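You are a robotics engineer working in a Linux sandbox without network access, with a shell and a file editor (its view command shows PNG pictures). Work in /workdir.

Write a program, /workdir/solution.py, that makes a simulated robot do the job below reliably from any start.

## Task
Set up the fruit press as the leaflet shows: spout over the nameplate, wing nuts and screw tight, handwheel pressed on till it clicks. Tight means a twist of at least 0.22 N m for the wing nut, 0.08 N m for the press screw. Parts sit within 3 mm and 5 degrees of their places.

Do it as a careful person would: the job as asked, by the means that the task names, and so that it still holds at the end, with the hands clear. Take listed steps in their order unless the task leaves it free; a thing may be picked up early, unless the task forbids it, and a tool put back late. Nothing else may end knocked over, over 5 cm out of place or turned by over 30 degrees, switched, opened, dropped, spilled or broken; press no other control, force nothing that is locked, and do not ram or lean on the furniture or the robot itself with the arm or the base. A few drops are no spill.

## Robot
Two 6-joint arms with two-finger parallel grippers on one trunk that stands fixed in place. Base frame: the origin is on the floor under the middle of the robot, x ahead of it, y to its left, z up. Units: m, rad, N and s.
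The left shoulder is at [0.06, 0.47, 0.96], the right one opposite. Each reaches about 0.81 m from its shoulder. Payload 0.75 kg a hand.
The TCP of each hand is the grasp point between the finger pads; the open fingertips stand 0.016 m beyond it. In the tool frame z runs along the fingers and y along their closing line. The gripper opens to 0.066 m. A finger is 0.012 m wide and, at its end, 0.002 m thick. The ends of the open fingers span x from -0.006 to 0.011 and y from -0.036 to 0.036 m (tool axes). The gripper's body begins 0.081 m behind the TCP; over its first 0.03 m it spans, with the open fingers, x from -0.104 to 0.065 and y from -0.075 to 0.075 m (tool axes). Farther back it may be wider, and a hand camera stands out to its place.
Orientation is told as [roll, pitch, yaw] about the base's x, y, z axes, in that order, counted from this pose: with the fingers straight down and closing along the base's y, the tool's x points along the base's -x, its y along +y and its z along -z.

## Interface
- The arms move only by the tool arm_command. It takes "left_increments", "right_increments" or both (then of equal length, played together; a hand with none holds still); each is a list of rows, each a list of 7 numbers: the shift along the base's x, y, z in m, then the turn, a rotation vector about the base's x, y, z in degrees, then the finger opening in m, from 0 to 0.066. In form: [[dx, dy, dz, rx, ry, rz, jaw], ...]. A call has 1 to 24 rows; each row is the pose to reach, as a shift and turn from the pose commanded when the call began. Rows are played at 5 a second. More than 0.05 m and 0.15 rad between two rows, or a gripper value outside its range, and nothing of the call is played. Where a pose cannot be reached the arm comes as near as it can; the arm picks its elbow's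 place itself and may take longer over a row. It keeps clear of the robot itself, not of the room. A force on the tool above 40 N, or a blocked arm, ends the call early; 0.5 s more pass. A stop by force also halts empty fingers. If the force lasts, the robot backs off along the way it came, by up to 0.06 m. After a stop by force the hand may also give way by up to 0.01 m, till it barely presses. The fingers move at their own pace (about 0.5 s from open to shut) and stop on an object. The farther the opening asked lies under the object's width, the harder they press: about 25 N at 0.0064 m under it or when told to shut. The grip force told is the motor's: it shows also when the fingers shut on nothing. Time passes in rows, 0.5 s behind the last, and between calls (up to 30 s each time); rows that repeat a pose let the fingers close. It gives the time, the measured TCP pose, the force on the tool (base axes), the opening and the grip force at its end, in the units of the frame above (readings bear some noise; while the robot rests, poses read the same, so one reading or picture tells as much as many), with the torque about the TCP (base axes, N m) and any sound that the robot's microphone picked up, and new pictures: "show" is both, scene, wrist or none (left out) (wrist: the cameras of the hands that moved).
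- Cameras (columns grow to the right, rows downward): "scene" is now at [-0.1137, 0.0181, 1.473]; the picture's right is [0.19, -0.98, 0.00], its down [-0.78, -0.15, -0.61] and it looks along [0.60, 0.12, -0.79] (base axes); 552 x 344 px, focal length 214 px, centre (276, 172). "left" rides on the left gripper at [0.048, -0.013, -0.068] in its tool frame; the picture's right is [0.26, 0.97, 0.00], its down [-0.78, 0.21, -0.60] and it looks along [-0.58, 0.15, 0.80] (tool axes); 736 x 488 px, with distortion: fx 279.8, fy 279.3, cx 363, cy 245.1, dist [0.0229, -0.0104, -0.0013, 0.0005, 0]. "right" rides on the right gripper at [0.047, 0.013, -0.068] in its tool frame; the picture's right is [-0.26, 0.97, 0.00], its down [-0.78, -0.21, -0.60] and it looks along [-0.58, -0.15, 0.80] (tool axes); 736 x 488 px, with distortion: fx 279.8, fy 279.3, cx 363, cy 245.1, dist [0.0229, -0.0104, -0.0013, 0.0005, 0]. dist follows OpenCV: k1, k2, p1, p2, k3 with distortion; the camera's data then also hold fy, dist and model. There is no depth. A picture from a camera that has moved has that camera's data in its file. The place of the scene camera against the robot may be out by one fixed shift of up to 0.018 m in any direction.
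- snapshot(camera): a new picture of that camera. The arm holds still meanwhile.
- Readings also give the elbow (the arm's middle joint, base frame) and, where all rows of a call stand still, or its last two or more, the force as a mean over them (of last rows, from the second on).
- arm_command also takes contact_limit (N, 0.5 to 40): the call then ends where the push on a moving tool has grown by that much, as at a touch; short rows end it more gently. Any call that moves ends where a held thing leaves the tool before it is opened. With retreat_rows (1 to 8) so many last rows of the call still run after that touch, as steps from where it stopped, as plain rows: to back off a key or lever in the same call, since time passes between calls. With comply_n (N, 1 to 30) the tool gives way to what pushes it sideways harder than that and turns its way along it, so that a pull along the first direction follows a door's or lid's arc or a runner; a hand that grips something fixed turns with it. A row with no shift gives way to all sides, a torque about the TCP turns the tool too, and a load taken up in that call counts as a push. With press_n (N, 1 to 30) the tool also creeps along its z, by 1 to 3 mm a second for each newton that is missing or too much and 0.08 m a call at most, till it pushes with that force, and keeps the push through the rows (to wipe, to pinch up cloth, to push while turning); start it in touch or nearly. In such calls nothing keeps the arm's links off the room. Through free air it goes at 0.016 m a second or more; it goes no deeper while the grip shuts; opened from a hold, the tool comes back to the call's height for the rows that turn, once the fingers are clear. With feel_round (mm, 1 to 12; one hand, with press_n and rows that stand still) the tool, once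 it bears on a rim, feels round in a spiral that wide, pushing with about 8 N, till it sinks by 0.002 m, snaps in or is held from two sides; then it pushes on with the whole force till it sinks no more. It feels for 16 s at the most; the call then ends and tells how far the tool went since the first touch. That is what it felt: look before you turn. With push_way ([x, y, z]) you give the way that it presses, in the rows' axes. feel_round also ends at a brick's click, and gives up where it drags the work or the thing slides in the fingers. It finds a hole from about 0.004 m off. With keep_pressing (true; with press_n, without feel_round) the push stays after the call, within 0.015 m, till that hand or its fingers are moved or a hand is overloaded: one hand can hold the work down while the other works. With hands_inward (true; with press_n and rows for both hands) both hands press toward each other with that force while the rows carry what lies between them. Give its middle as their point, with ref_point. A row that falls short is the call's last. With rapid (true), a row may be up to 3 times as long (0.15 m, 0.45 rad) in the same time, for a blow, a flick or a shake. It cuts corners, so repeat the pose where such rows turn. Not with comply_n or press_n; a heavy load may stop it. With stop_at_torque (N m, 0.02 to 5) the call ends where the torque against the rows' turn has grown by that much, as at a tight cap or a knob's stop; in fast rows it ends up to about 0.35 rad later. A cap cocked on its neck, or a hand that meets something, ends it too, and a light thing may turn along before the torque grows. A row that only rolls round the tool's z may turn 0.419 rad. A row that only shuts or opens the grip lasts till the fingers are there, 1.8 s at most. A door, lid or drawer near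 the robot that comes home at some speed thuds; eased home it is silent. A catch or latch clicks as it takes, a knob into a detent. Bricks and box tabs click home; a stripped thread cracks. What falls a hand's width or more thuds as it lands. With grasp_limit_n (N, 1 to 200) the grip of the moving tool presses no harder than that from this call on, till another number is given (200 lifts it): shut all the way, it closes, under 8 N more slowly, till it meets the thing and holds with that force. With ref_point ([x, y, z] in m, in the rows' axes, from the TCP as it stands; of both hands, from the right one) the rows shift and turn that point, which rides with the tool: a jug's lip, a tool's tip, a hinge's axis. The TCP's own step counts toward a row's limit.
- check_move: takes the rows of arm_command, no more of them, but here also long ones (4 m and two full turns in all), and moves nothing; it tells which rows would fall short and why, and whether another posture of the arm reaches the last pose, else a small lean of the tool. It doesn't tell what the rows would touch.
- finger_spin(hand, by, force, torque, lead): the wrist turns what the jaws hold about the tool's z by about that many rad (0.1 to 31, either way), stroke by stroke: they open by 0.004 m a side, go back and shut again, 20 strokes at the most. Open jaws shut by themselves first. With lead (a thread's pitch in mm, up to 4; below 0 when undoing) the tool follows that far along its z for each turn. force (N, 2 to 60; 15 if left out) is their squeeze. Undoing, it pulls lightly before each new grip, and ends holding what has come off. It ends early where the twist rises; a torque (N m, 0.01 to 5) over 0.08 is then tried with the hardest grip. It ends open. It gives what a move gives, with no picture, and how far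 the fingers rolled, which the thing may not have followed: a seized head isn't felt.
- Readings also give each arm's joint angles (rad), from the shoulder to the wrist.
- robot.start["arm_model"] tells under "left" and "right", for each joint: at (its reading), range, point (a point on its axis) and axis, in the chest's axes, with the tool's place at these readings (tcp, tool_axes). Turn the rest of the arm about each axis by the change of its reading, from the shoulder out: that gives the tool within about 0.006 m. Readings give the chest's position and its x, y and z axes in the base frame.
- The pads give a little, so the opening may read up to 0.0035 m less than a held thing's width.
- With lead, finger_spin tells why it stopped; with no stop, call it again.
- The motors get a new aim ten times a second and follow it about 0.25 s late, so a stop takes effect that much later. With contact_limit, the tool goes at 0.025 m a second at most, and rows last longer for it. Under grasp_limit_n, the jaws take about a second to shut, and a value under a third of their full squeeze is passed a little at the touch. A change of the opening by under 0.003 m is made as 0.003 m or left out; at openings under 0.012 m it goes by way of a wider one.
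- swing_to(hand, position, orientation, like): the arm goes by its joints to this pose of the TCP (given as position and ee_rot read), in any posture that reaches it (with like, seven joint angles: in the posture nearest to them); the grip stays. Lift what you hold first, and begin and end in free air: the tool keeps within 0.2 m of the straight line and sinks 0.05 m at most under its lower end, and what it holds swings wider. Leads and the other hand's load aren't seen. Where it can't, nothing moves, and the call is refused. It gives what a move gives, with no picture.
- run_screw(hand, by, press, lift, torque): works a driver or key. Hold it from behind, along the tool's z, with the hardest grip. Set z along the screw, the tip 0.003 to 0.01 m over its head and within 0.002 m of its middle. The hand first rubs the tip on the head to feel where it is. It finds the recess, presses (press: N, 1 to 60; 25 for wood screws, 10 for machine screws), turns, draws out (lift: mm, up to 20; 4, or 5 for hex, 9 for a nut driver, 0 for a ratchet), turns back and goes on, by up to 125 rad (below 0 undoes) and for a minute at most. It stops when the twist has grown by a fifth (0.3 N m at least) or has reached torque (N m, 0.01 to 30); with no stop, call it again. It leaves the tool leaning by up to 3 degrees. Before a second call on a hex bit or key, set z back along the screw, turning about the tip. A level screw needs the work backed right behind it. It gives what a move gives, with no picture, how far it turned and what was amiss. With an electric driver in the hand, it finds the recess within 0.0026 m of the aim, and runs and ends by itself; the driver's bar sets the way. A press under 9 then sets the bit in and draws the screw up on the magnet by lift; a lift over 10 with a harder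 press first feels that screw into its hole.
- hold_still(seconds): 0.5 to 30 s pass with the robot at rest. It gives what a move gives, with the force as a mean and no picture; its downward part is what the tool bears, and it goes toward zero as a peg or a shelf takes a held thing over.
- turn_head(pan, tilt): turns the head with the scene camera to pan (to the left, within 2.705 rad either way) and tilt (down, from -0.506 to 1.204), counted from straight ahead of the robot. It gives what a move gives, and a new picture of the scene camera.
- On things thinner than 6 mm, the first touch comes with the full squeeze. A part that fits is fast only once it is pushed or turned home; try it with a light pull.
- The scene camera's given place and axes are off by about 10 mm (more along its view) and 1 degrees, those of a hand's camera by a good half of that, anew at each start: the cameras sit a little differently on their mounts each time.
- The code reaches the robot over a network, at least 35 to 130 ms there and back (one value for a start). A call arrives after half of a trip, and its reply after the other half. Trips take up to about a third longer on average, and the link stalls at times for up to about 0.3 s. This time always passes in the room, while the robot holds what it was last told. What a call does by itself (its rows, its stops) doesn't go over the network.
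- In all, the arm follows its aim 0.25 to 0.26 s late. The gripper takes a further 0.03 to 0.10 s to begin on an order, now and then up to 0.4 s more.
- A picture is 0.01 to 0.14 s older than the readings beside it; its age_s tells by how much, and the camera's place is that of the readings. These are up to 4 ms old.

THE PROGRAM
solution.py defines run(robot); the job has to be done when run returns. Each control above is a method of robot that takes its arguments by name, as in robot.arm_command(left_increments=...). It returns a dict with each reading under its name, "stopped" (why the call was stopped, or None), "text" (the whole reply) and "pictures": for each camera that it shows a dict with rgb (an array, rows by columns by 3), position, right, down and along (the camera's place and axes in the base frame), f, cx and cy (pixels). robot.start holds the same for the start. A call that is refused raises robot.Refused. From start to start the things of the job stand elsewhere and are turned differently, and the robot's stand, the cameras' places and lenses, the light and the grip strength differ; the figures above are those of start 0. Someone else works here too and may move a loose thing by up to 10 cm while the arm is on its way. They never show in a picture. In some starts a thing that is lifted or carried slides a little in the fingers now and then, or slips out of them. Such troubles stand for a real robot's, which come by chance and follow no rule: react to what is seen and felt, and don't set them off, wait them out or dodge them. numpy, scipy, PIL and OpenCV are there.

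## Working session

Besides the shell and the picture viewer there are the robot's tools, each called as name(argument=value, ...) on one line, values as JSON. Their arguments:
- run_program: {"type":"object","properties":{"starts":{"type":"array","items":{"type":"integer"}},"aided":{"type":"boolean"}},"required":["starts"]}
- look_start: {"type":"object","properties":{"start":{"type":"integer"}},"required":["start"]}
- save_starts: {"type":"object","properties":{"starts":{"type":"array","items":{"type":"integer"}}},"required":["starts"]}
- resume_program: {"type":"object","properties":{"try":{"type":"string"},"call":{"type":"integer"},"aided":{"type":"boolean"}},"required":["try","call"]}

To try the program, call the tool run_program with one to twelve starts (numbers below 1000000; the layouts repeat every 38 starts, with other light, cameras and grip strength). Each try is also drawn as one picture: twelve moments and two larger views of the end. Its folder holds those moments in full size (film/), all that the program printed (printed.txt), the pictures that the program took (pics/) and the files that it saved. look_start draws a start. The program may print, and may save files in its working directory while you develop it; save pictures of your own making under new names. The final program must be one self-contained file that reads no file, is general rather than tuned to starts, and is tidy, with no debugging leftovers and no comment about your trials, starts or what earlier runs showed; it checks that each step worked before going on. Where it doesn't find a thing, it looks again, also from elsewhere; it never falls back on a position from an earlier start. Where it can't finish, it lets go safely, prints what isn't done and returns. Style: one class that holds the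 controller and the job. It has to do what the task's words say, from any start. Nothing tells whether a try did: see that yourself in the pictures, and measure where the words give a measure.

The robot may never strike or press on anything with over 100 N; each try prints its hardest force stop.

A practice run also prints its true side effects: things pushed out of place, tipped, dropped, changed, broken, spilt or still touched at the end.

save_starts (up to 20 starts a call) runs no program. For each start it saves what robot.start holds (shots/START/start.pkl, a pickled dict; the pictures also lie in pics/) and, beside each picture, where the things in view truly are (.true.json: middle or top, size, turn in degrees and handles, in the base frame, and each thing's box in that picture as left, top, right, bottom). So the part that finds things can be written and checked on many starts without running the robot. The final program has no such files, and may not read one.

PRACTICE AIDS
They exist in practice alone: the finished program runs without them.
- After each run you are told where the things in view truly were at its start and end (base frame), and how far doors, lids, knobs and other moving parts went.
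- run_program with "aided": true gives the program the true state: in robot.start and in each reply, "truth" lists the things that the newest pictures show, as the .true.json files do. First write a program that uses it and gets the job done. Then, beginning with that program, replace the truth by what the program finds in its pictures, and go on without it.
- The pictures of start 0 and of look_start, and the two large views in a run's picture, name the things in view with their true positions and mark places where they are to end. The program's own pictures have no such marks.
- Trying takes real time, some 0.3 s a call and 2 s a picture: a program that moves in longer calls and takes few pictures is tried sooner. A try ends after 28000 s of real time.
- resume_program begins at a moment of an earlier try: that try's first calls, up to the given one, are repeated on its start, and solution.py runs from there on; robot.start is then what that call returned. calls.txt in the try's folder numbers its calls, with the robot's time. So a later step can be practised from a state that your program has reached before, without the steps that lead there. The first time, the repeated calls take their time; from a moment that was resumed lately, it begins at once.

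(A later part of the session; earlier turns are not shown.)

```bash
cd /workdir; ls -la . data data/src050 src | head -90; du -sh runs data dev shots; ls runs | wc -l; for d in runs/050* runs/049_start1023 runs/046_start1023 runs/045_start340; do echo $d $(ls $d | wc -l) $(ls $d | head -8 | tr '\n' ' '); done; df -h /workdir | tail -1
```

```text
.:
total 40
drwxr-xr-x   9 agent agent 4096 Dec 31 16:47 .
drwxr-xr-x  22 root  root  4096 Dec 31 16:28 ..
drwxr-xr-x  12 agent agent 4096 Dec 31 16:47 data
drwxr-xr-x   3 agent agent 4096 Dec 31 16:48 dev
drwxr-xr-x   2 agent agent 4096 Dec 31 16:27 pics
drwxr-xr-x 187 agent agent 4096 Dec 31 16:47 runs
drwxr-xr-x  61 agent agent 4096 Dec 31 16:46 shots
-rw-r--r--   1 agent agent  111 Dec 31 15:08 solution.py
drwxr-xr-x   2 agent agent 4096 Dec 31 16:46 src
drwxr-xr-x   3 agent agent 4096 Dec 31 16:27 start0

data:
total 1058368
drwxr-xr-x 12 agent agent     4096 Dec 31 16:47 .
drwxr-xr-x  9 agent agent     4096 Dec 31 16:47 ..
-rw-r--r--  1 agent agent   179072 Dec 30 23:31 fits152.pkl
-rw-r--r--  1 agent agent   167168 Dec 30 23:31 fits154.pkl
-rw-r--r--  1 agent agent   305007 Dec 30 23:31 fits156.pkl
-rw-r--r--  1 agent agent   251054 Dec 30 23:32 fits157.pkl
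-rw-r--r--  1 agent agent   844019 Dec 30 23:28 fits158.pkl
-rw-r--r--  1 agent agent  1162283 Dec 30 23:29 fits159.pkl
-rw-r--r--  1 agent agent   733061 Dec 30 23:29 fits160.pkl
-rw-r--r--  1 agent agent   887036 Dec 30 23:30 fits161.pkl
-rw-r--r--  1 agent agent   371228 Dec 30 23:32 fits162.pkl
-rw-r--r--  1 agent agent   513049 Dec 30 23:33 fits163.pkl
-rw-r--r--  1 agent agent   686750 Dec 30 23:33 fits164.pkl
-rw-r--r--  1 agent agent   816573 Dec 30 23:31 fits165.pkl
drwxr-xr-x  2 agent agent    36864 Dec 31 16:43 lost
-rw-r--r--  1 agent agent 27078515 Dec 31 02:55 ov_038_start152.pkl
-rw-r--r--  1 agent agent 27079130 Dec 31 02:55 ov_038_start154.pkl
-rw-r--r--  1 agent agent 27079412 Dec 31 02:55 ov_038_start156.pkl
-rw-r--r--  1 agent agent 27079620 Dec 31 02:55 ov_038_start157.pkl
-rw-r--r--  1 agent agent 27079468 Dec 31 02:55 ov_038_start158.pkl
-rw-r--r--  1 agent agent 24822400 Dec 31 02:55 ov_038_start159.pkl
-rw-r--r--  1 agent agent 27080218 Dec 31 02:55 ov_038_start160.pkl
-rw-r--r--  1 agent agent 27080308 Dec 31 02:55 ov_038_start161.pkl
-rw-r--r--  1 agent agent 27078882 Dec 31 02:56 ov_038_start162.pkl
-rw-r--r--  1 agent agent 27080674 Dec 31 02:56 ov_038_start163.pkl
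-rw-r--r--  1 agent agent 27078766 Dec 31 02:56 ov_038_start164.pkl
-rw-r--r--  1 agent agent 27079654 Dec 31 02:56 ov_038_start165.pkl
-rw-r--r--  1 agent agent 27078302 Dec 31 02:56 ov_039_start190.pkl
-rw-r--r--  1 agent agent 27080081 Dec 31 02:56 ov_039_start192.pkl
-rw-r--r--  1 agent agent 27078906 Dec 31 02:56 ov_039_start193.pkl
-rw-r--r--  1 agent agent 27079370 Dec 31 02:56 ov_039_start194.pkl
-rw-r--r--  1 agent agent 27079609 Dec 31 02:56 ov_039_start195.pkl
-rw-r--r--  1 agent agent 27080200 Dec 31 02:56 ov_039_start198.pkl
-rw-r--r--  1 agent agent 27078889 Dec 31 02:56 ov_039_start200.pkl
-rw-r--r--  1 agent agent 27080387 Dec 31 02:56 ov_039_start201.pkl
-rw-r--r--  1 agent agent 27078589 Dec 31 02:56 ov_039_start202.pkl
-rw-r--r--  1 agent agent 27079583 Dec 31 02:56 ov_039_start204.pkl
-rw-r--r--  1 agent agent 27079450 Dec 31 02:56 ov_039_start205.pkl
-rw-r--r--  1 agent agent 27078504 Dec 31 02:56 ov_039_start206.pkl
-rw-r--r--  1 agent agent 27078464 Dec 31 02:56 ov_040_start228.pkl
-rw-r--r--  1 agent agent 27079788 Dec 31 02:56 ov_040_start233.pkl
-rw-r--r--  1 agent agent 24823663 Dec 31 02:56 ov_040_start239.pkl
-rw-r--r--  1 agent agent 27079411 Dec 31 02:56 ov_040_start243.pkl
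-rw-r--r--  1 agent agent 27079119 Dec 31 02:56 ov_041_start245.pkl
-rw-r--r--  1 agent agent 27079681 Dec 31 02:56 ov_041_start247.pkl
-rw-r--r--  1 agent agent 27079371 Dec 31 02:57 ov_041_start248.pkl
-rw-r--r--  1 agent agent 27079552 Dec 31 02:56 ov_041_start249.pkl
-rw-r--r--  1 agent agent 27079895 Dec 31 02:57 ov_041_start250.pkl
-rw-r--r--  1 agent agent 27079176 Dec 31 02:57 ov_041_start251.pkl
-rw-r--r--  1 agent agent 27079269 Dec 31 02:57 ov_041_start252.pkl
-rw-r--r--  1 agent agent 24821689 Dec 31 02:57 ov_041_start253.pkl
-rw-r--r--  1 agent agent 27077561 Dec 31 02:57 ov_041_start254.pkl
-rw-r--r--  1 agent agent 27079762 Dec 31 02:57 ov_041_start255.pkl
-rw-r--r--  1 agent agent 27080303 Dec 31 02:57 ov_041_start256.pkl
-rw-r--r--  1 agent agent 27080456 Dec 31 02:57 ov_041_start277.pkl
-rw-r--r--  1 agent agent   114499 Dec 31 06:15 sol044.py
-rw-r--r--  1 agent agent   120926 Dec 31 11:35 sol046.py
drwxr-xr-x  2 agent agent     4096 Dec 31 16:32 src038
drwxr-xr-x  2 agent agent     4096 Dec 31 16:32 src039
drwxr-xr-x  2 agent agent     4096 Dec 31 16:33 src040
drwxr-xr-x  2 agent agent     4096 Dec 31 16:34 src041
drwxr-xr-x  2 agent agent     4096 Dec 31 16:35 src042
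drwxr-xr-x  2 agent agent     4096 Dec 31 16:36 src043
drwxr-xr-x  2 agent agent     4096 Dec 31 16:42 src044
drwxr-xr-x  2 agent agent     4096 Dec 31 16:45 src045
drwxr-xr-x  2 agent agent     4096 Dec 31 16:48 src050

data/src050:
total 8
drwxr-xr-x  2 agent agent 4096 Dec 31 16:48 .
drwxr-xr-x 12 agent agent 4096 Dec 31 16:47 ..

src:
total 148
drwxr-xr-x 2 agent agent  4096 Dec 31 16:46 .
8.8G	runs
3.1G	data
11M	dev
227M	shots
185
runs/050_start1012 0
runs/050_start1018 0
runs/050_start1021 0
runs/050_start1022 0
runs/050_start1023 0
runs/050_start385 0
runs/050_start386 0
runs/050_start387 0
runs/050_start388 0
runs/050_start389 0
runs/050_start390 0
runs/050_start391 0
runs/049_start1023 0
runs/046_start1023 4 calls.txt film.png printed.txt solution.py
runs/045_start340 313 calls.txt dev.txt film.png fits.pkl im0000_left.png im0000_right.png im0000_scene.png im0004_left.png
/dev/vda        252G   14G   68G  17% /
```

```bash
sleep 45; cd /workdir; ls -la src; grep -c "calibrated" src/e_find.py src/e_ctl.py; grep -n "ARM_DOUBT =" src/d_const.py; grep -n "surveys" src/*.py; grep -n "load.release) > -0.0015" src/f_skill.py; ls -la dev/picrun.py dev/stub3.py dev/t55.py; ls runs/050_start1012 data/src050 | head; find / -xdev -name "dev.txt" -newer data/sol046.py 2>/dev/null | head
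```

```text
total 148
drwxr-xr-x 2 agent agent  4096 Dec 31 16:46 .
drwxr-xr-x 9 agent agent  4096 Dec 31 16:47 ..
-rw-r--r-- 1 agent agent 10680 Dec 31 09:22 a_geom.py
-rw-r--r-- 1 agent agent  1309 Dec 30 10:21 b_grip.py
-rw-r--r-- 1 agent agent 11068 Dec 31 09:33 b_parts.py
-rw-r--r-- 1 agent agent 10066 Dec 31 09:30 c_cam.py
-rw-r--r-- 1 agent agent  2431 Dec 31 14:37 d_const.py
-rw-r--r-- 1 agent agent 21368 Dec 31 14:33 e_ctl.py
-rw-r--r-- 1 agent agent 21394 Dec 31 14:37 e_find.py
-rw-r--r-- 1 agent agent 16076 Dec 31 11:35 f_skill.py
-rw-r--r-- 1 agent agent 11458 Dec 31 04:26 f_tow.py
-rw-r--r-- 1 agent agent 16857 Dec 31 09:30 g_job.py
src/e_find.py:4
src/e_ctl.py:2
30:ARM_DOUBT = np.array([22, 16, 16, 45, 30, 36, 3, 3, 7, 6, 6, 6, 1, 1, 1, 3, 3, 3]) * 0.001
src/e_ctl.py:13:        self.fitted, self.studs, self.table, self.surveys, self.clicked = [], {}, None, 0, False
src/e_find.py:233:                    dx, dy, turn = self.chance.uniform(-1, 1, 3) * (0.025, 0.05, 0.5) * (not whole or self.surveys > 1)
src/e_find.py:269:        self.surveys += 1
src/e_find.py:270:        if self.surveys % 2:
87:                        and self.headroom(tool, load.release) > -0.0015):
-rw-r--r-- 1 agent agent 1252 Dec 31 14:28 dev/picrun.py
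-rw-r--r-- 1 agent agent 1864 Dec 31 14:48 dev/t55.py
data/src050:

runs/050_start1012:ls: cannot access 'dev/stub3.py': No such file or directory
```

```bash
cd /workdir; cp src/* data/src050/; cat > solution.py <<'E'
def run(robot):
    print(robot.start["clock"], robot.start.keys())
E
```

```text
(no output)
```

resume_program(try="050_start1012", call=520, aided=true)

```text
start 1012: the program ran to its end; ended at 975 s after 0 calls; force stops 1, the hardest at 46 N; side effects: press plate is still touched; picture: runs/051_start1012/film.png
truly, at the start (base frame, m): press base middle [0.594, -0.063, 0.833], turned 174.0 degrees; juice pan middle [0.518, 0.184, 0.752], turned 85.0 degrees; slatted basket middle [0.653, -0.243, 0.775], turned -88.0 degrees; apple pulp bag middle [0.602, -0.37, 0.77], turned 6.0 degrees; pressing plate middle [0.512, 0.363, 0.763], turned 70.0 degrees; thrust block middle [0.384, 0.379, 0.753], turned 112.0 degrees; press beam middle [0.388, -0.046, 0.752], turned -71.0 degrees; wing nut middle [0.351, 0.184, 0.75], turned 110.0 degrees; wing nut middle [0.553, -0.513, 0.75], turned -60.0 degrees; press screw middle [0.444, -0.488, 0.751], turned 128.0 degrees; handwheel middle [0.387, -0.316, 0.75], turned -132.0 degrees; screw holder middle [0.496, -0.275, 0.765], turned -90.0 degrees
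truly, at the end (base frame, m): press base middle [0.36, -0.037, 0.833], turned 92.0 degrees; juice pan middle [0.366, -0.05, 0.782], turned 32.0 degrees; slatted basket middle [0.361, -0.036, 0.809], turned -87.0 degrees; apple pulp bag middle [0.36, -0.037, 0.804], turned 38.0 degrees; pressing plate middle [0.362, -0.04, 0.905], turned 11.0 degrees; thrust block middle [0.384, 0.379, 0.753], turned 112.0 degrees; press beam middle [0.424, -0.412, 0.752], turned 180.0 degrees; wing nut middle [0.351, 0.184, 0.75], turned 110.0 degrees; wing nut middle [0.553, -0.513, 0.75], turned -60.0 degrees; press screw middle [0.444, -0.488, 0.751], turned 128.0 degrees; handwheel middle [0.387, -0.316, 0.75], turned -132.0 degrees; screw holder middle [0.496, -0.275, 0.765], turned -90.0 degrees
975.3 dict_keys(['stopped', 'text', 'clock', 'left_position', 'left_ee_rot', 'left_force', 'left_mean force', 'left_ft_torque', 'left_gripper_width', 'left_grasp_force', 'left_joint angles', 'left_elbow', 'right_position', 'right_ee_rot', 'right_force', 'right_mean force', 'right_ft_torque', 'right_gripper_width', 'right_grasp_force', 'right_joint angles', 'right_elbow', "left joints allow a turn about the tool's z of", 'chest position', 'chest axes', 'head pan, tilt', 'stops so far', 'truth', 'pictures', 'arm_model'])
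```

```bash
cd /workdir; ls; ls runs | tail -30; ls -la runs/051_start1012 | head -30; ls runs/051_start1012/pics | wc -l; ls runs/051_start1012/film
```

```text
data
dev
pics
runs
shots
solution.py
src
start0
046_start1019
046_start1020
046_start1021
046_start1022
046_start1023
049_start1023
049_start347
049_start348
049_start349
049_start350
049_start351
049_start352
049_start353
049_start354
049_start355
049_start356
049_start357
050_start1012
050_start1018
050_start1021
050_start1022
050_start1023
050_start385
050_start386
050_start387
050_start388
050_start389
050_start390
050_start391
051_start1012
total 1616
drwxr-xr-x   3 agent agent    4096 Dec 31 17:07 .
drwxr-xr-x 188 agent agent    4096 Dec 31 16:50 ..
-rw-r--r--   1 agent agent   11963 Jan  1  1970 calls.txt
drwxr-xr-x   2 agent agent    4096 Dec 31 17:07 film
-rw-r--r--   1 agent agent 1619210 Jan  1  1970 film.png
-rw-r--r--   1 agent agent     525 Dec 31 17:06 printed.txt
-rw-r--r--   1 agent agent      68 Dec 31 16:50 solution.py
0
00_0s.png
01_30s.png
02_73s.png
03_128s.png
04_162s.png
05_202s.png
06_289s.png
07_364s.png
08_484s.png
09_607s.png
10_848s.png
11_975s.pngls: cannot access 'runs/051_start1012/pics': No such file or directory
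```

```bash
cd /workdir; wc -l src/*; cat src/g_job*
```

```text
   283 src/a_geom.py
    26 src/b_grip.py
   190 src/b_parts.py
   186 src/c_cam.py
    38 src/d_const.py
   402 src/e_ctl.py
   333 src/e_find.py
   267 src/f_skill.py
   205 src/f_tow.py
   312 src/g_job.py
  2242 total
    # ------------------------------------------------------------ the steps of the job

    def place_of(self, name, entering=False):
        """Where a part belongs on the press; on its way in, it keeps to the middle of its mate."""
        place = self.where["base"] @ at(self.studs.get(name, 0.0), 0, PARTS[name].seat)
        if name in MATES:
            mate, height, share = MATES[name]
            place[:2, 3] += max(share, 0.8 * entering) * (apply(self.where[mate], [0, 0, height]) - place[:3, 3])[:2]
        return place

    def in_seat(self, name, pose):
        """Whether a part at this pose is down in its place, and at most has to be centred there."""
        miss = offset(self.place_of(name), pose) if name in FREE and self.fitted == list(ORDER[:ORDER.index(name)]) else np.ones(6)
        return np.hypot(*miss[:2]) < 0.006 and miss[2] < 0.004 and tilt_of(pose) < 0.075

    def look_round(self, hand, names):
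        """Takes a picture, to see how the load is held and where these parts are; gives their fits."""
        view = self.picture(hand)
        if self.held[hand]:
            need(self.check_hold(hand, view).score > 0.4, f"the {self.held[hand].name} is not held as it should be")
        return [self.sight(hand, view, name) for name in names]

    def guides(self, name):
        """The parts that show the way to a part's place."""
        mates = [MATES[name][0]] if name in MATES else []
        return ["base"] + [other for other in ("pan", "beam") if other in self.fitted + mates and other not in mates][-1:] + mates

    def press(self, hand, force, rows, **options):
        """Pushes straight down with a force."""
        self.call("arm_command", **{hand + "_increments": [[0.0] * 6 + [float(self.jaw[hand])]] * rows},
                  press_n=force, push_way=[0.0, 0.0, -1.0], **options)
        self.lose_aim(hand)

    def goals(self, name):
        """The poses in which a part may be put on the press; on a thread it may begin at any turn."""
        place = self.where["base"] @ at(self.studs.get(name, 0.0), 0, PARTS[name].seat + PARTS[name].proud)
        return self.alike(name, place, 0 if name in THREADS else None)

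    def share_studs(self):
        """Gives each nut its stud, such that both are easy to carry."""
        def cost(studs):
            self.studs = studs
            return sum(min(self.plan_carry(name, self.goals(name)).cost, 50) for name in NUTS)

        self.studs = min((dict(zip(NUTS, STUDS)), dict(zip(NUTS, STUDS[::-1]))), key=cost)

    def bring(self, name):
        """Fetches a part; gives the hand that holds it and the turn that it is to have in its place."""
        if name in NUTS and not self.studs:
            self.find_missing()
            self.share_studs()
        carry = self.fetch(name, self.goals(name))
        yaw, period = yaw_of(inverse(self.where["base"]) @ carry.goal), PARTS[name].period
        return carry.hand, rot_z(yaw - (wrap(yaw, period) if period and name not in THREADS else 0))

    def held_over(self, hand, name, turn, height):
        """The tool pose that holds a part so high over its place."""
        place = self.place_of(name, height > PARTS[name].proud + 0.003)
        return raised(place @ turn @ inverse(self.held[hand].pose), height)

    def line_up(self, hand, name, turn):
        """Carries the held part to just above its place."""
        goal, entry, scores = functools.partial(self.held_over, hand, name, turn), PARTS[name].entry, []
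        self.travel(hand, self.standoff(hand, goal(0), entry + 0.03))
        for height in (0.014, 0.004):
            scores += [fit.score for fit in self.look_round(hand, self.guides(name)) if fit.count]
            need(max(scores, default=1) > 0.4, "the press is not where it was")
            self.descend(hand, goal(entry + height))
        self.settle(hand, goal(entry + 0.004))

    def lower(self, hand, name, turn):
        """Lowers the held part into its place, feeling round where it catches, and centres it within its play."""
        goal, spec = functools.partial(self.held_over, hand, name, turn), PARTS[name]
        for _ in range(3):
            self.descend(hand, goal(max(spec.proud, spec.entry - 0.012)), 0.005)
            if self.force(hand)[2] < 6 and self.descend(hand, goal(spec.proud + 0.004), 0.01) < 0.003:
                self.descend(hand, goal(-0.002), 0.005)
            self.look_round(hand, [])
            height = offset(self.place_of(name), self.tool(hand) @ self.held[hand].pose)[2]
            if height < spec.proud + 0.003:
                for _ in range(8 * (name in FREE)):
                    miss = offset(self.tool(hand), goal(min(max(height, 0) + 0.001, spec.proud + 0.003)))
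                    if np.hypot(*miss[:2]) > 0.0008 or abs(miss[5]) > 0.03:
                        self.nudge(hand, miss, CLOSE)
                return
            self.press(hand, 8, 2, feel_round=4)
            self.loosen(0.002)
            self.look_round(hand, self.guides(name))
        need(False, f"the {name} does not go into its place")

    def seated(self, hand, name, proud):
        """Looks whether a part sits in its place, at most so proud; in doubt, from other sides too."""
        seen, start = False, self.where[name]
        for turn in (None, 0.0, 0.7, -0.7):
            if turn is not None and not self.look_at(hand, start[:3, 3], 0.2, turn, 0.3):
                continue
            view = self.picture(hand)
            fit = [self.sight(hand, view, other, 0.65) for other in self.guides(name) + [name]][-1]
            if not fit.good and not seen and turn is not None:
                self.note(name, start, STRAY)
                fit = self.sight(hand, view, name, 0.65)
            if fit.good and fit.count >= 25:
                seen, miss, tilt = True, between(self.place_of(name), self.where[name]), tilt_of(self.where[name])
                yaw = wrap(miss[5], PARTS[name].period) if name in ("pan", "beam") else 0.0
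                self.log('SEATED', name, mm(miss), np.degrees(tilt))
                aside = max(np.hypot(*miss[:2]), np.hypot(*between(self.where["base"], self.where[name])[:2]) * (name in FREE))
                if aside < 0.0025 and miss[2] < proud + 0.0027 and max(tilt, abs(yaw)) < (0.13 if name in NUTS else 0.075):
                    return True
        if not seen:
            self.lose(name, start[:3, 3])
        return False

    def put_on(self, name):
        """Puts a part in its place, and checks it there."""
        proud = 0.0 if name == "bag" else 1.3 * PARTS[name].proud
        if not (self.on_press(name) and self.seated(self.nearest(self.where[name][:3, 3]), name, proud)):
            hand, turn = self.bring(name)
            self.clicked = False
            self.look_round(hand, [])
            if not self.in_seat(name, self.tool(hand) @ self.held[hand].pose):
                self.line_up(hand, name, turn)
            self.lower(hand, name, turn)
            self.let_go(hand)
            self.rise(hand, 0.06)
            self.loosen(0.0005)
            need(self.seated(hand, name, proud), f"the {name} does not sit in its place")
        self.fitted.append(name)

    def twist(self, hand):
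        """The torque that resists a clockwise roll of the downward tool."""
        return self.reading[hand + "_ft_torque"][2]

    def upright_grip(self, hand, name, wrist):
        """The tool straight above a nut or the screw and flat on its sides, with the wrist near this angle."""
        thread = THREADS[name]
        spot = apply(self.where[name], [0, 0, thread.height])
        tips = max(spot[2], self.where["beam"][2, 3] + thread.floor)
        pose = pointing((*spot[:2], tips + 0.017), yaw_of(self.where[name]) + thread.turn)
        wrist = max(wrist, LOWEST[5] + thread.flats / 2 - 0.1)
        return pose @ rot_z(round((wrist - self.angles_for(hand, pose)[5]) / thread.flats) * thread.flats)

    def stroke(self, hand, thread, proud):
        """Rolls the wrist on to the end of its range, or till the torque is there: slowly near the seat, and by small
        steps for a while after any resistance."""
        wary, near = 0, self.joints(hand)[5] + (proud - 0.0012) / thread.pitch * 2 * PI
        for _ in range(120):
            left, free = np.array([HIGHEST[5] - 0.35, near]) - self.joints(hand)[5]
            wary = 10 if self.twist(hand) > 0.14 else wary - 1
            if self.twist(hand) >= thread.torque or left < (-0.3 if wary > 0 else 0.05):
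                return
            if wary > 0:
                self.play(hand, [self.aim[hand] @ rot_z(0.03)] * 3)
                self.log('more', self.twist(hand), self.joints(hand)[5], backward(hand, self.aim[hand])[5])
            elif not self.roll(hand, self.resting(hand), min(left, max(free, thread.creep)), 0.14 if free > 0.5 else 0.05,
                               stop_at_torque=0.12):
                wary = 4

    def sight_turned(self, hand, name, turned):
        """Looks at a nut or the screw after a stroke, which it may have followed only in part."""
        thread, view = THREADS[name], self.picture(hand)
        self.loosen(0.0003)
        self.sight(hand, view, "beam")
        pose = self.where[name] @ at(z=-thread.pitch * turned / (2 * PI), yaw=-turned)
        poses = [pose @ rot_z(slip) for slip in np.arange(0, thread.flats, 0.09)]
        need(self.sight_among(hand, view, name, poses, [0.001] * 3 + [0.02, 0.02, 0.12]), f"the {name} is not on its thread")
        return (inverse(self.where["beam"]) @ self.where[name])[2, 3] - PARTS[name].seat + PARTS["beam"].seat

    def tighten(self, name):
        """Turns a nut or the screw down, stroke by stroke, till it is in its seat and takes the torque."""
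        hand, thread, turned = self.nearest(self.where[name][:3, 3]), THREADS[name], 0.0
        first = LOWEST[5] + 0.1 + thread.flats / 2
        self.stand_by(hand)
        self.jaw[hand] = 0.054
        self.travel(hand, self.standoff(hand, self.upright_grip(hand, name, first), 0.045))
        self.look_round(hand, ["base"])
        proud = self.sight_turned(hand, name, 0.0)
        self.settle(hand, raised(self.upright_grip(hand, name, self.joints(hand)[5]), 0.025), FAIR, 2)
        self.descend(hand, self.upright_grip(hand, name, self.joints(hand)[5]))
        for _ in range(30):
            grip = self.upright_grip(hand, name, self.joints(hand)[5])
            if not self.settle(hand, grip, LOOSE, 3):
                need(self.settle(hand, grip, 2 * LOOSE, 3), f"the hand does not come to rest at the {name}")
            self.set_jaw(hand, 0.0)
            need(EMPTY < self.width(hand) < 0.029, f"the {name} is not between the fingers")
            start = self.joints(hand)[5]
            self.stroke(hand, thread, proud)
            tight, turned = self.twist(hand) >= thread.torque, self.joints(hand)[5] - start
            self.log('STROKE', round(turned, 2), self.twist(hand), round(proud * 1e3, 1), self.force(hand), self.width(hand))
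            self.relax(hand)
            self.set_jaw(hand, 0.054)
            if not tight:
                self.settle(hand, frame(self.tool(hand)[:3, :3], grip[:3, 3] + 0.008 * UP), 2 * LOOSE, 3)
                flats = (self.joints(hand)[5] - LOWEST[5] - 0.1) // thread.flats
                self.roll(hand, self.aim[hand], -flats * thread.flats, 0.4)
            proud = self.sight_turned(hand, name, turned)
            if tight:
                self.rise(hand, 0.06)
                need(self.seated(hand, name, 0.0), f"the {name} binds short of its seat")
                return
        need(False, f"the {name} does not get tight")

    def click_home(self):
        """Presses on the handwheel's hub with the shut fingertips, harder and harder, till it clicks."""
        def goal(height):
            hub = apply(self.where["wheel"], [0, 0, 0.0184 + height])
            return pointing(hub, self.bearing(hand, hub)) @ at(-0.004, 0, -0.017)

        hand = self.nearest(self.where["wheel"][:3, 3])
        if not self.clicked:
            self.stand_by(hand)
            self.travel(hand, self.standoff(hand, goal(0), 0.04))
            need(self.look_round(hand, ["base", "beam", "wheel"])[-1].good, "the handwheel is not where it was")
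            self.set_jaw(hand, 0.0)
            self.settle(hand, goal(0.008), FAIR, 4)
            self.descend(hand, goal(-0.003), 0.004)
            for force in (12, 20, 26, 30):
                if not self.clicked:
                    self.press(hand, force, 10)
            for _ in range(8):
                if not self.clicked and self.force(hand)[2] < 35:
                    self.nudge(hand, np.r_[0, 0, -0.005, 0, 0, 0], learn=1.0)
            self.rise(hand, 0.05)
            self.set_jaw(hand, OPEN)
        need(self.clicked, "the handwheel does not click")
        need(self.seated(hand, "wheel", 0.0), "the handwheel does not sit in its place")

    # ------------------------------------------------------------ the whole job

    def free_hand(self, hand):
        """After a mishap: takes the strain off a hand, and lays its load back, or else aside, or notes it as lost."""
        load = self.held[hand]
        self.relax(hand)
        if load and self.width(hand) < EMPTY:
            spot, self.held[hand] = (self.tool(hand) @ load.pose)[:3, 3], None
            if aloft(load.name, load.source) and np.hypot(*(spot - load.source[:3, 3])[:2]) < 0.01:
                self.note(load.name, load.source, [0.002, 0.002, 0.003, 0.03, 0.03, 0.1])
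            else:
                self.lose(load.name, spot)
            load = None
        if not load:
            self.set_jaw(hand, min(self.width(hand) + 0.02, OPEN))
        if self.tool(hand)[2, 3] < 1.0:
            self.rise(hand, max(0.05, PARTS[load.name].entry + 0.01) if load else 0.05)
        if load:
            pose, load.returnable = load.source if load.returnable else self.spare_pose(hand), False
            self.set_down(hand, pose)

    def find_press(self):
        """Looks whether the base has been shifted, and moves what stands on it along."""
        before = self.where["base"]
        hand, doubt = self.nearest(before[:3, 3]), [0.006, 0.006, 0.0004, 0.002, 0.002, 0.05]
        for turn in (0.0, 0.8, -0.8):
            if self.look_at(hand, apply(before, [0, 0, 0.06]), 0.33, turn, 0.4):
                view = self.picture(hand)
                if self.sight(hand, view, "base", 0.68).good or self.sight_among(hand, view, "base", [before], doubt):
                    break
                if self.search(hand, view, "base", before[:3, 3], 0.2):
                    self.note("base", min(self.alike("base", self.where["base"]), key=lambda pose: abs(between(before, pose)[5])), doubt)
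                    self.sight(hand, view, "base")
                    break
        for name in [name for name in self.fitted if name in self.where]:
            self.note(name, self.where["base"] @ inverse(before) @ self.where[name], [0.001] * 3 + [0.01, 0.01, 0.03])

    def attempt(self, title, action, tries):
        """Tries a step, clearing up after each mishap; tells whether it worked."""
        for count in range(tries):
            try:
                if count:
                    self.clear_up()
                action()
                self.mark(title.split()[-1] + title[0])
                return True
            except (RuntimeError, self.robot.Refused, np.linalg.LinAlgError) as trouble:
                print(f"{title}: {trouble}")
                self.log('TROUBLE', title, trouble)
        return False

    def clear_up(self):
        for hand in HANDS:
            if self.held[hand] or np.linalg.norm(offset(self.measured(hand), PARKED[hand])[:3]) > 0.08:
                self.mishaps[hand].append(self.tool(hand))
                self.free_hand(hand)
        if "base" in self.where:
            self.find_press()

    def withdraw(self):
        """Ends with empty hands, clear of everything."""
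        for hand in HANDS:
            if self.held[hand]:
                self.free_hand(hand)
            self.park(hand)

    def steps(self):
        yield "find the parts", self.survey
        yield "draw the base within reach", self.tow
        yield "find the nameplate", self.face_base
        for name in ORDER:
            yield f"put on the {name}", functools.partial(self.put_on, name)
            if name in THREADS:
                yield f"tighten the {name}", functools.partial(self.tighten, name)
        yield "press the handwheel home", self.click_home

    def work(self, skip=0):
        steps = list(self.steps())[skip:]
        while steps and self.attempt(*steps[0], 6):
            steps.pop(0)
        self.attempt("withdraw", self.withdraw, 3)
        print("Not done: " + "; ".join(title for title, _ in steps) if steps else "The fruit press is set up.")


def run(robot):
    FruitPress(robot).work()
```

```bash
cd /workdir; cat runs/051_start1012/printed.txt; cat runs/051_start1012/calls.txt | head -150; ls runs/050_start1012
```

```text
975.3 dict_keys(['stopped', 'text', 'clock', 'left_position', 'left_ee_rot', 'left_force', 'left_mean force', 'left_ft_torque', 'left_gripper_width', 'left_grasp_force', 'left_joint angles', 'left_elbow', 'right_position', 'right_ee_rot', 'right_force', 'right_mean force', 'right_ft_torque', 'right_gripper_width', 'right_grasp_force', 'right_joint angles', 'right_elbow', "left joints allow a turn about the tool's z of", 'chest position', 'chest axes', 'head pan, tilt', 'stops so far', 'truth', 'pictures', 'arm_model'])
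1 2.0 s swing_to
2 3.5 s swing_to
3 7.2 s arm_command
4 7.5 s snapshot
5 14.5 s arm_command
6 14.6 s snapshot
7 18.6 s arm_command
8 18.7 s snapshot
9 23.3 s arm_command
10 23.5 s snapshot
11 26.6 s arm_command
12 26.7 s snapshot
13 30.0 s arm_command
14 30.2 s snapshot
15 34.2 s arm_command
16 38.0 s arm_command
17 38.2 s snapshot
18 42.4 s arm_command
19 42.5 s snapshot
20 46.4 s arm_command
21 46.5 s snapshot
22 50.6 s arm_command
23 50.7 s snapshot
24 53.4 s arm_command
25 53.5 s snapshot
26 56.1 s arm_command
27 56.2 s snapshot
28 59.4 s arm_command
29 62.9 s arm_command
30 63.0 s snapshot
31 67.2 s arm_command
32 67.3 s snapshot
33 72.6 s arm_command
34 72.8 s snapshot
35 78.7 s arm_command
36 81.8 s arm_command
37 81.9 s snapshot
38 86.6 s arm_command
39 86.7 s snapshot
40 120.8 s arm_command
41 120.9 s snapshot
42 122.5 s arm_command
43 122.7 s snapshot
44 123.9 s arm_command
45 124.9 s arm_command
46 126.0 s arm_command
47 127.0 s arm_command
48 128.1 s arm_command
49 129.4 s arm_command
50 131.0 s arm_command
51 131.2 s snapshot
52 137.6 s arm_command
53 139.3 s arm_command
54 139.4 s snapshot
55 140.7 s arm_command
56 141.7 s arm_command
57 142.8 s arm_command
58 143.8 s arm_command
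59 145.0 s arm_command
60 146.0 s arm_command
61 147.0 s arm_command
62 148.1 s arm_command
63 149.8 s arm_command
64 151.2 s arm_command
65 152.7 s arm_command
66 152.8 s snapshot
67 160.2 s arm_command
68 160.3 s snapshot
69 162.0 s arm_command
70 163.5 s arm_command
71 164.7 s arm_command
72 166.0 s arm_command
73 167.2 s arm_command
74 168.5 s arm_command
75 169.7 s arm_command
76 171.1 s arm_command
77 172.3 s arm_command
78 173.6 s arm_command
79 174.8 s arm_command
80 176.0 s arm_command
81 177.1 s arm_command
82 178.5 s arm_command
83 179.8 s arm_command
84 181.4 s arm_command
85 181.5 s snapshot
86 186.2 s arm_command
87 186.3 s snapshot
88 187.9 s arm_command
89 189.5 s arm_command
90 190.5 s arm_command
91 191.8 s arm_command
92 193.0 s arm_command
93 194.3 s arm_command
94 195.6 s arm_command
95 196.8 s arm_command
96 198.6 s arm_command
97 200.3 s arm_command
98 202.2 s arm_command
99 202.4 s snapshot
100 208.5 s arm_command
101 208.6 s snapshot
102 210.2 s arm_command
103 211.7 s arm_command
104 212.9 s arm_command
105 214.1 s arm_command
106 215.4 s arm_command
107 216.6 s arm_command
108 217.9 s arm_command
109 219.1 s arm_command
110 220.7 s arm_command
111 222.0 s arm_command
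112 223.8 s arm_command
113 223.9 s snapshot
114 232.0 s arm_command
115 232.2 s snapshot
116 233.7 s arm_command
117 235.1 s arm_command
118 236.6 s arm_command
119 237.8 s arm_command
120 239.1 s arm_command
121 240.3 s arm_command
122 241.5 s arm_command
123 242.6 s arm_command
124 244.1 s arm_command
125 245.3 s arm_command
126 247.1 s arm_command
127 247.3 s snapshot
128 251.6 s arm_command
129 251.7 s snapshot
130 253.2 s arm_command
131 254.7 s arm_command
132 255.9 s arm_command
133 257.2 s arm_command
134 258.4 s arm_command
135 259.7 s arm_command
136 260.7 s arm_command
137 262.0 s arm_command
138 263.8 s arm_command
139 265.6 s arm_command
140 265.7 s snapshot
141 270.7 s arm_command
142 270.8 s snapshot
143 272.3 s arm_command
144 273.7 s arm_command
145 275.2 s arm_command
146 276.4 s arm_command
147 277.6 s arm_command
148 278.9 s arm_command
149 279.9 s arm_command
150 281.2 s arm_command
```

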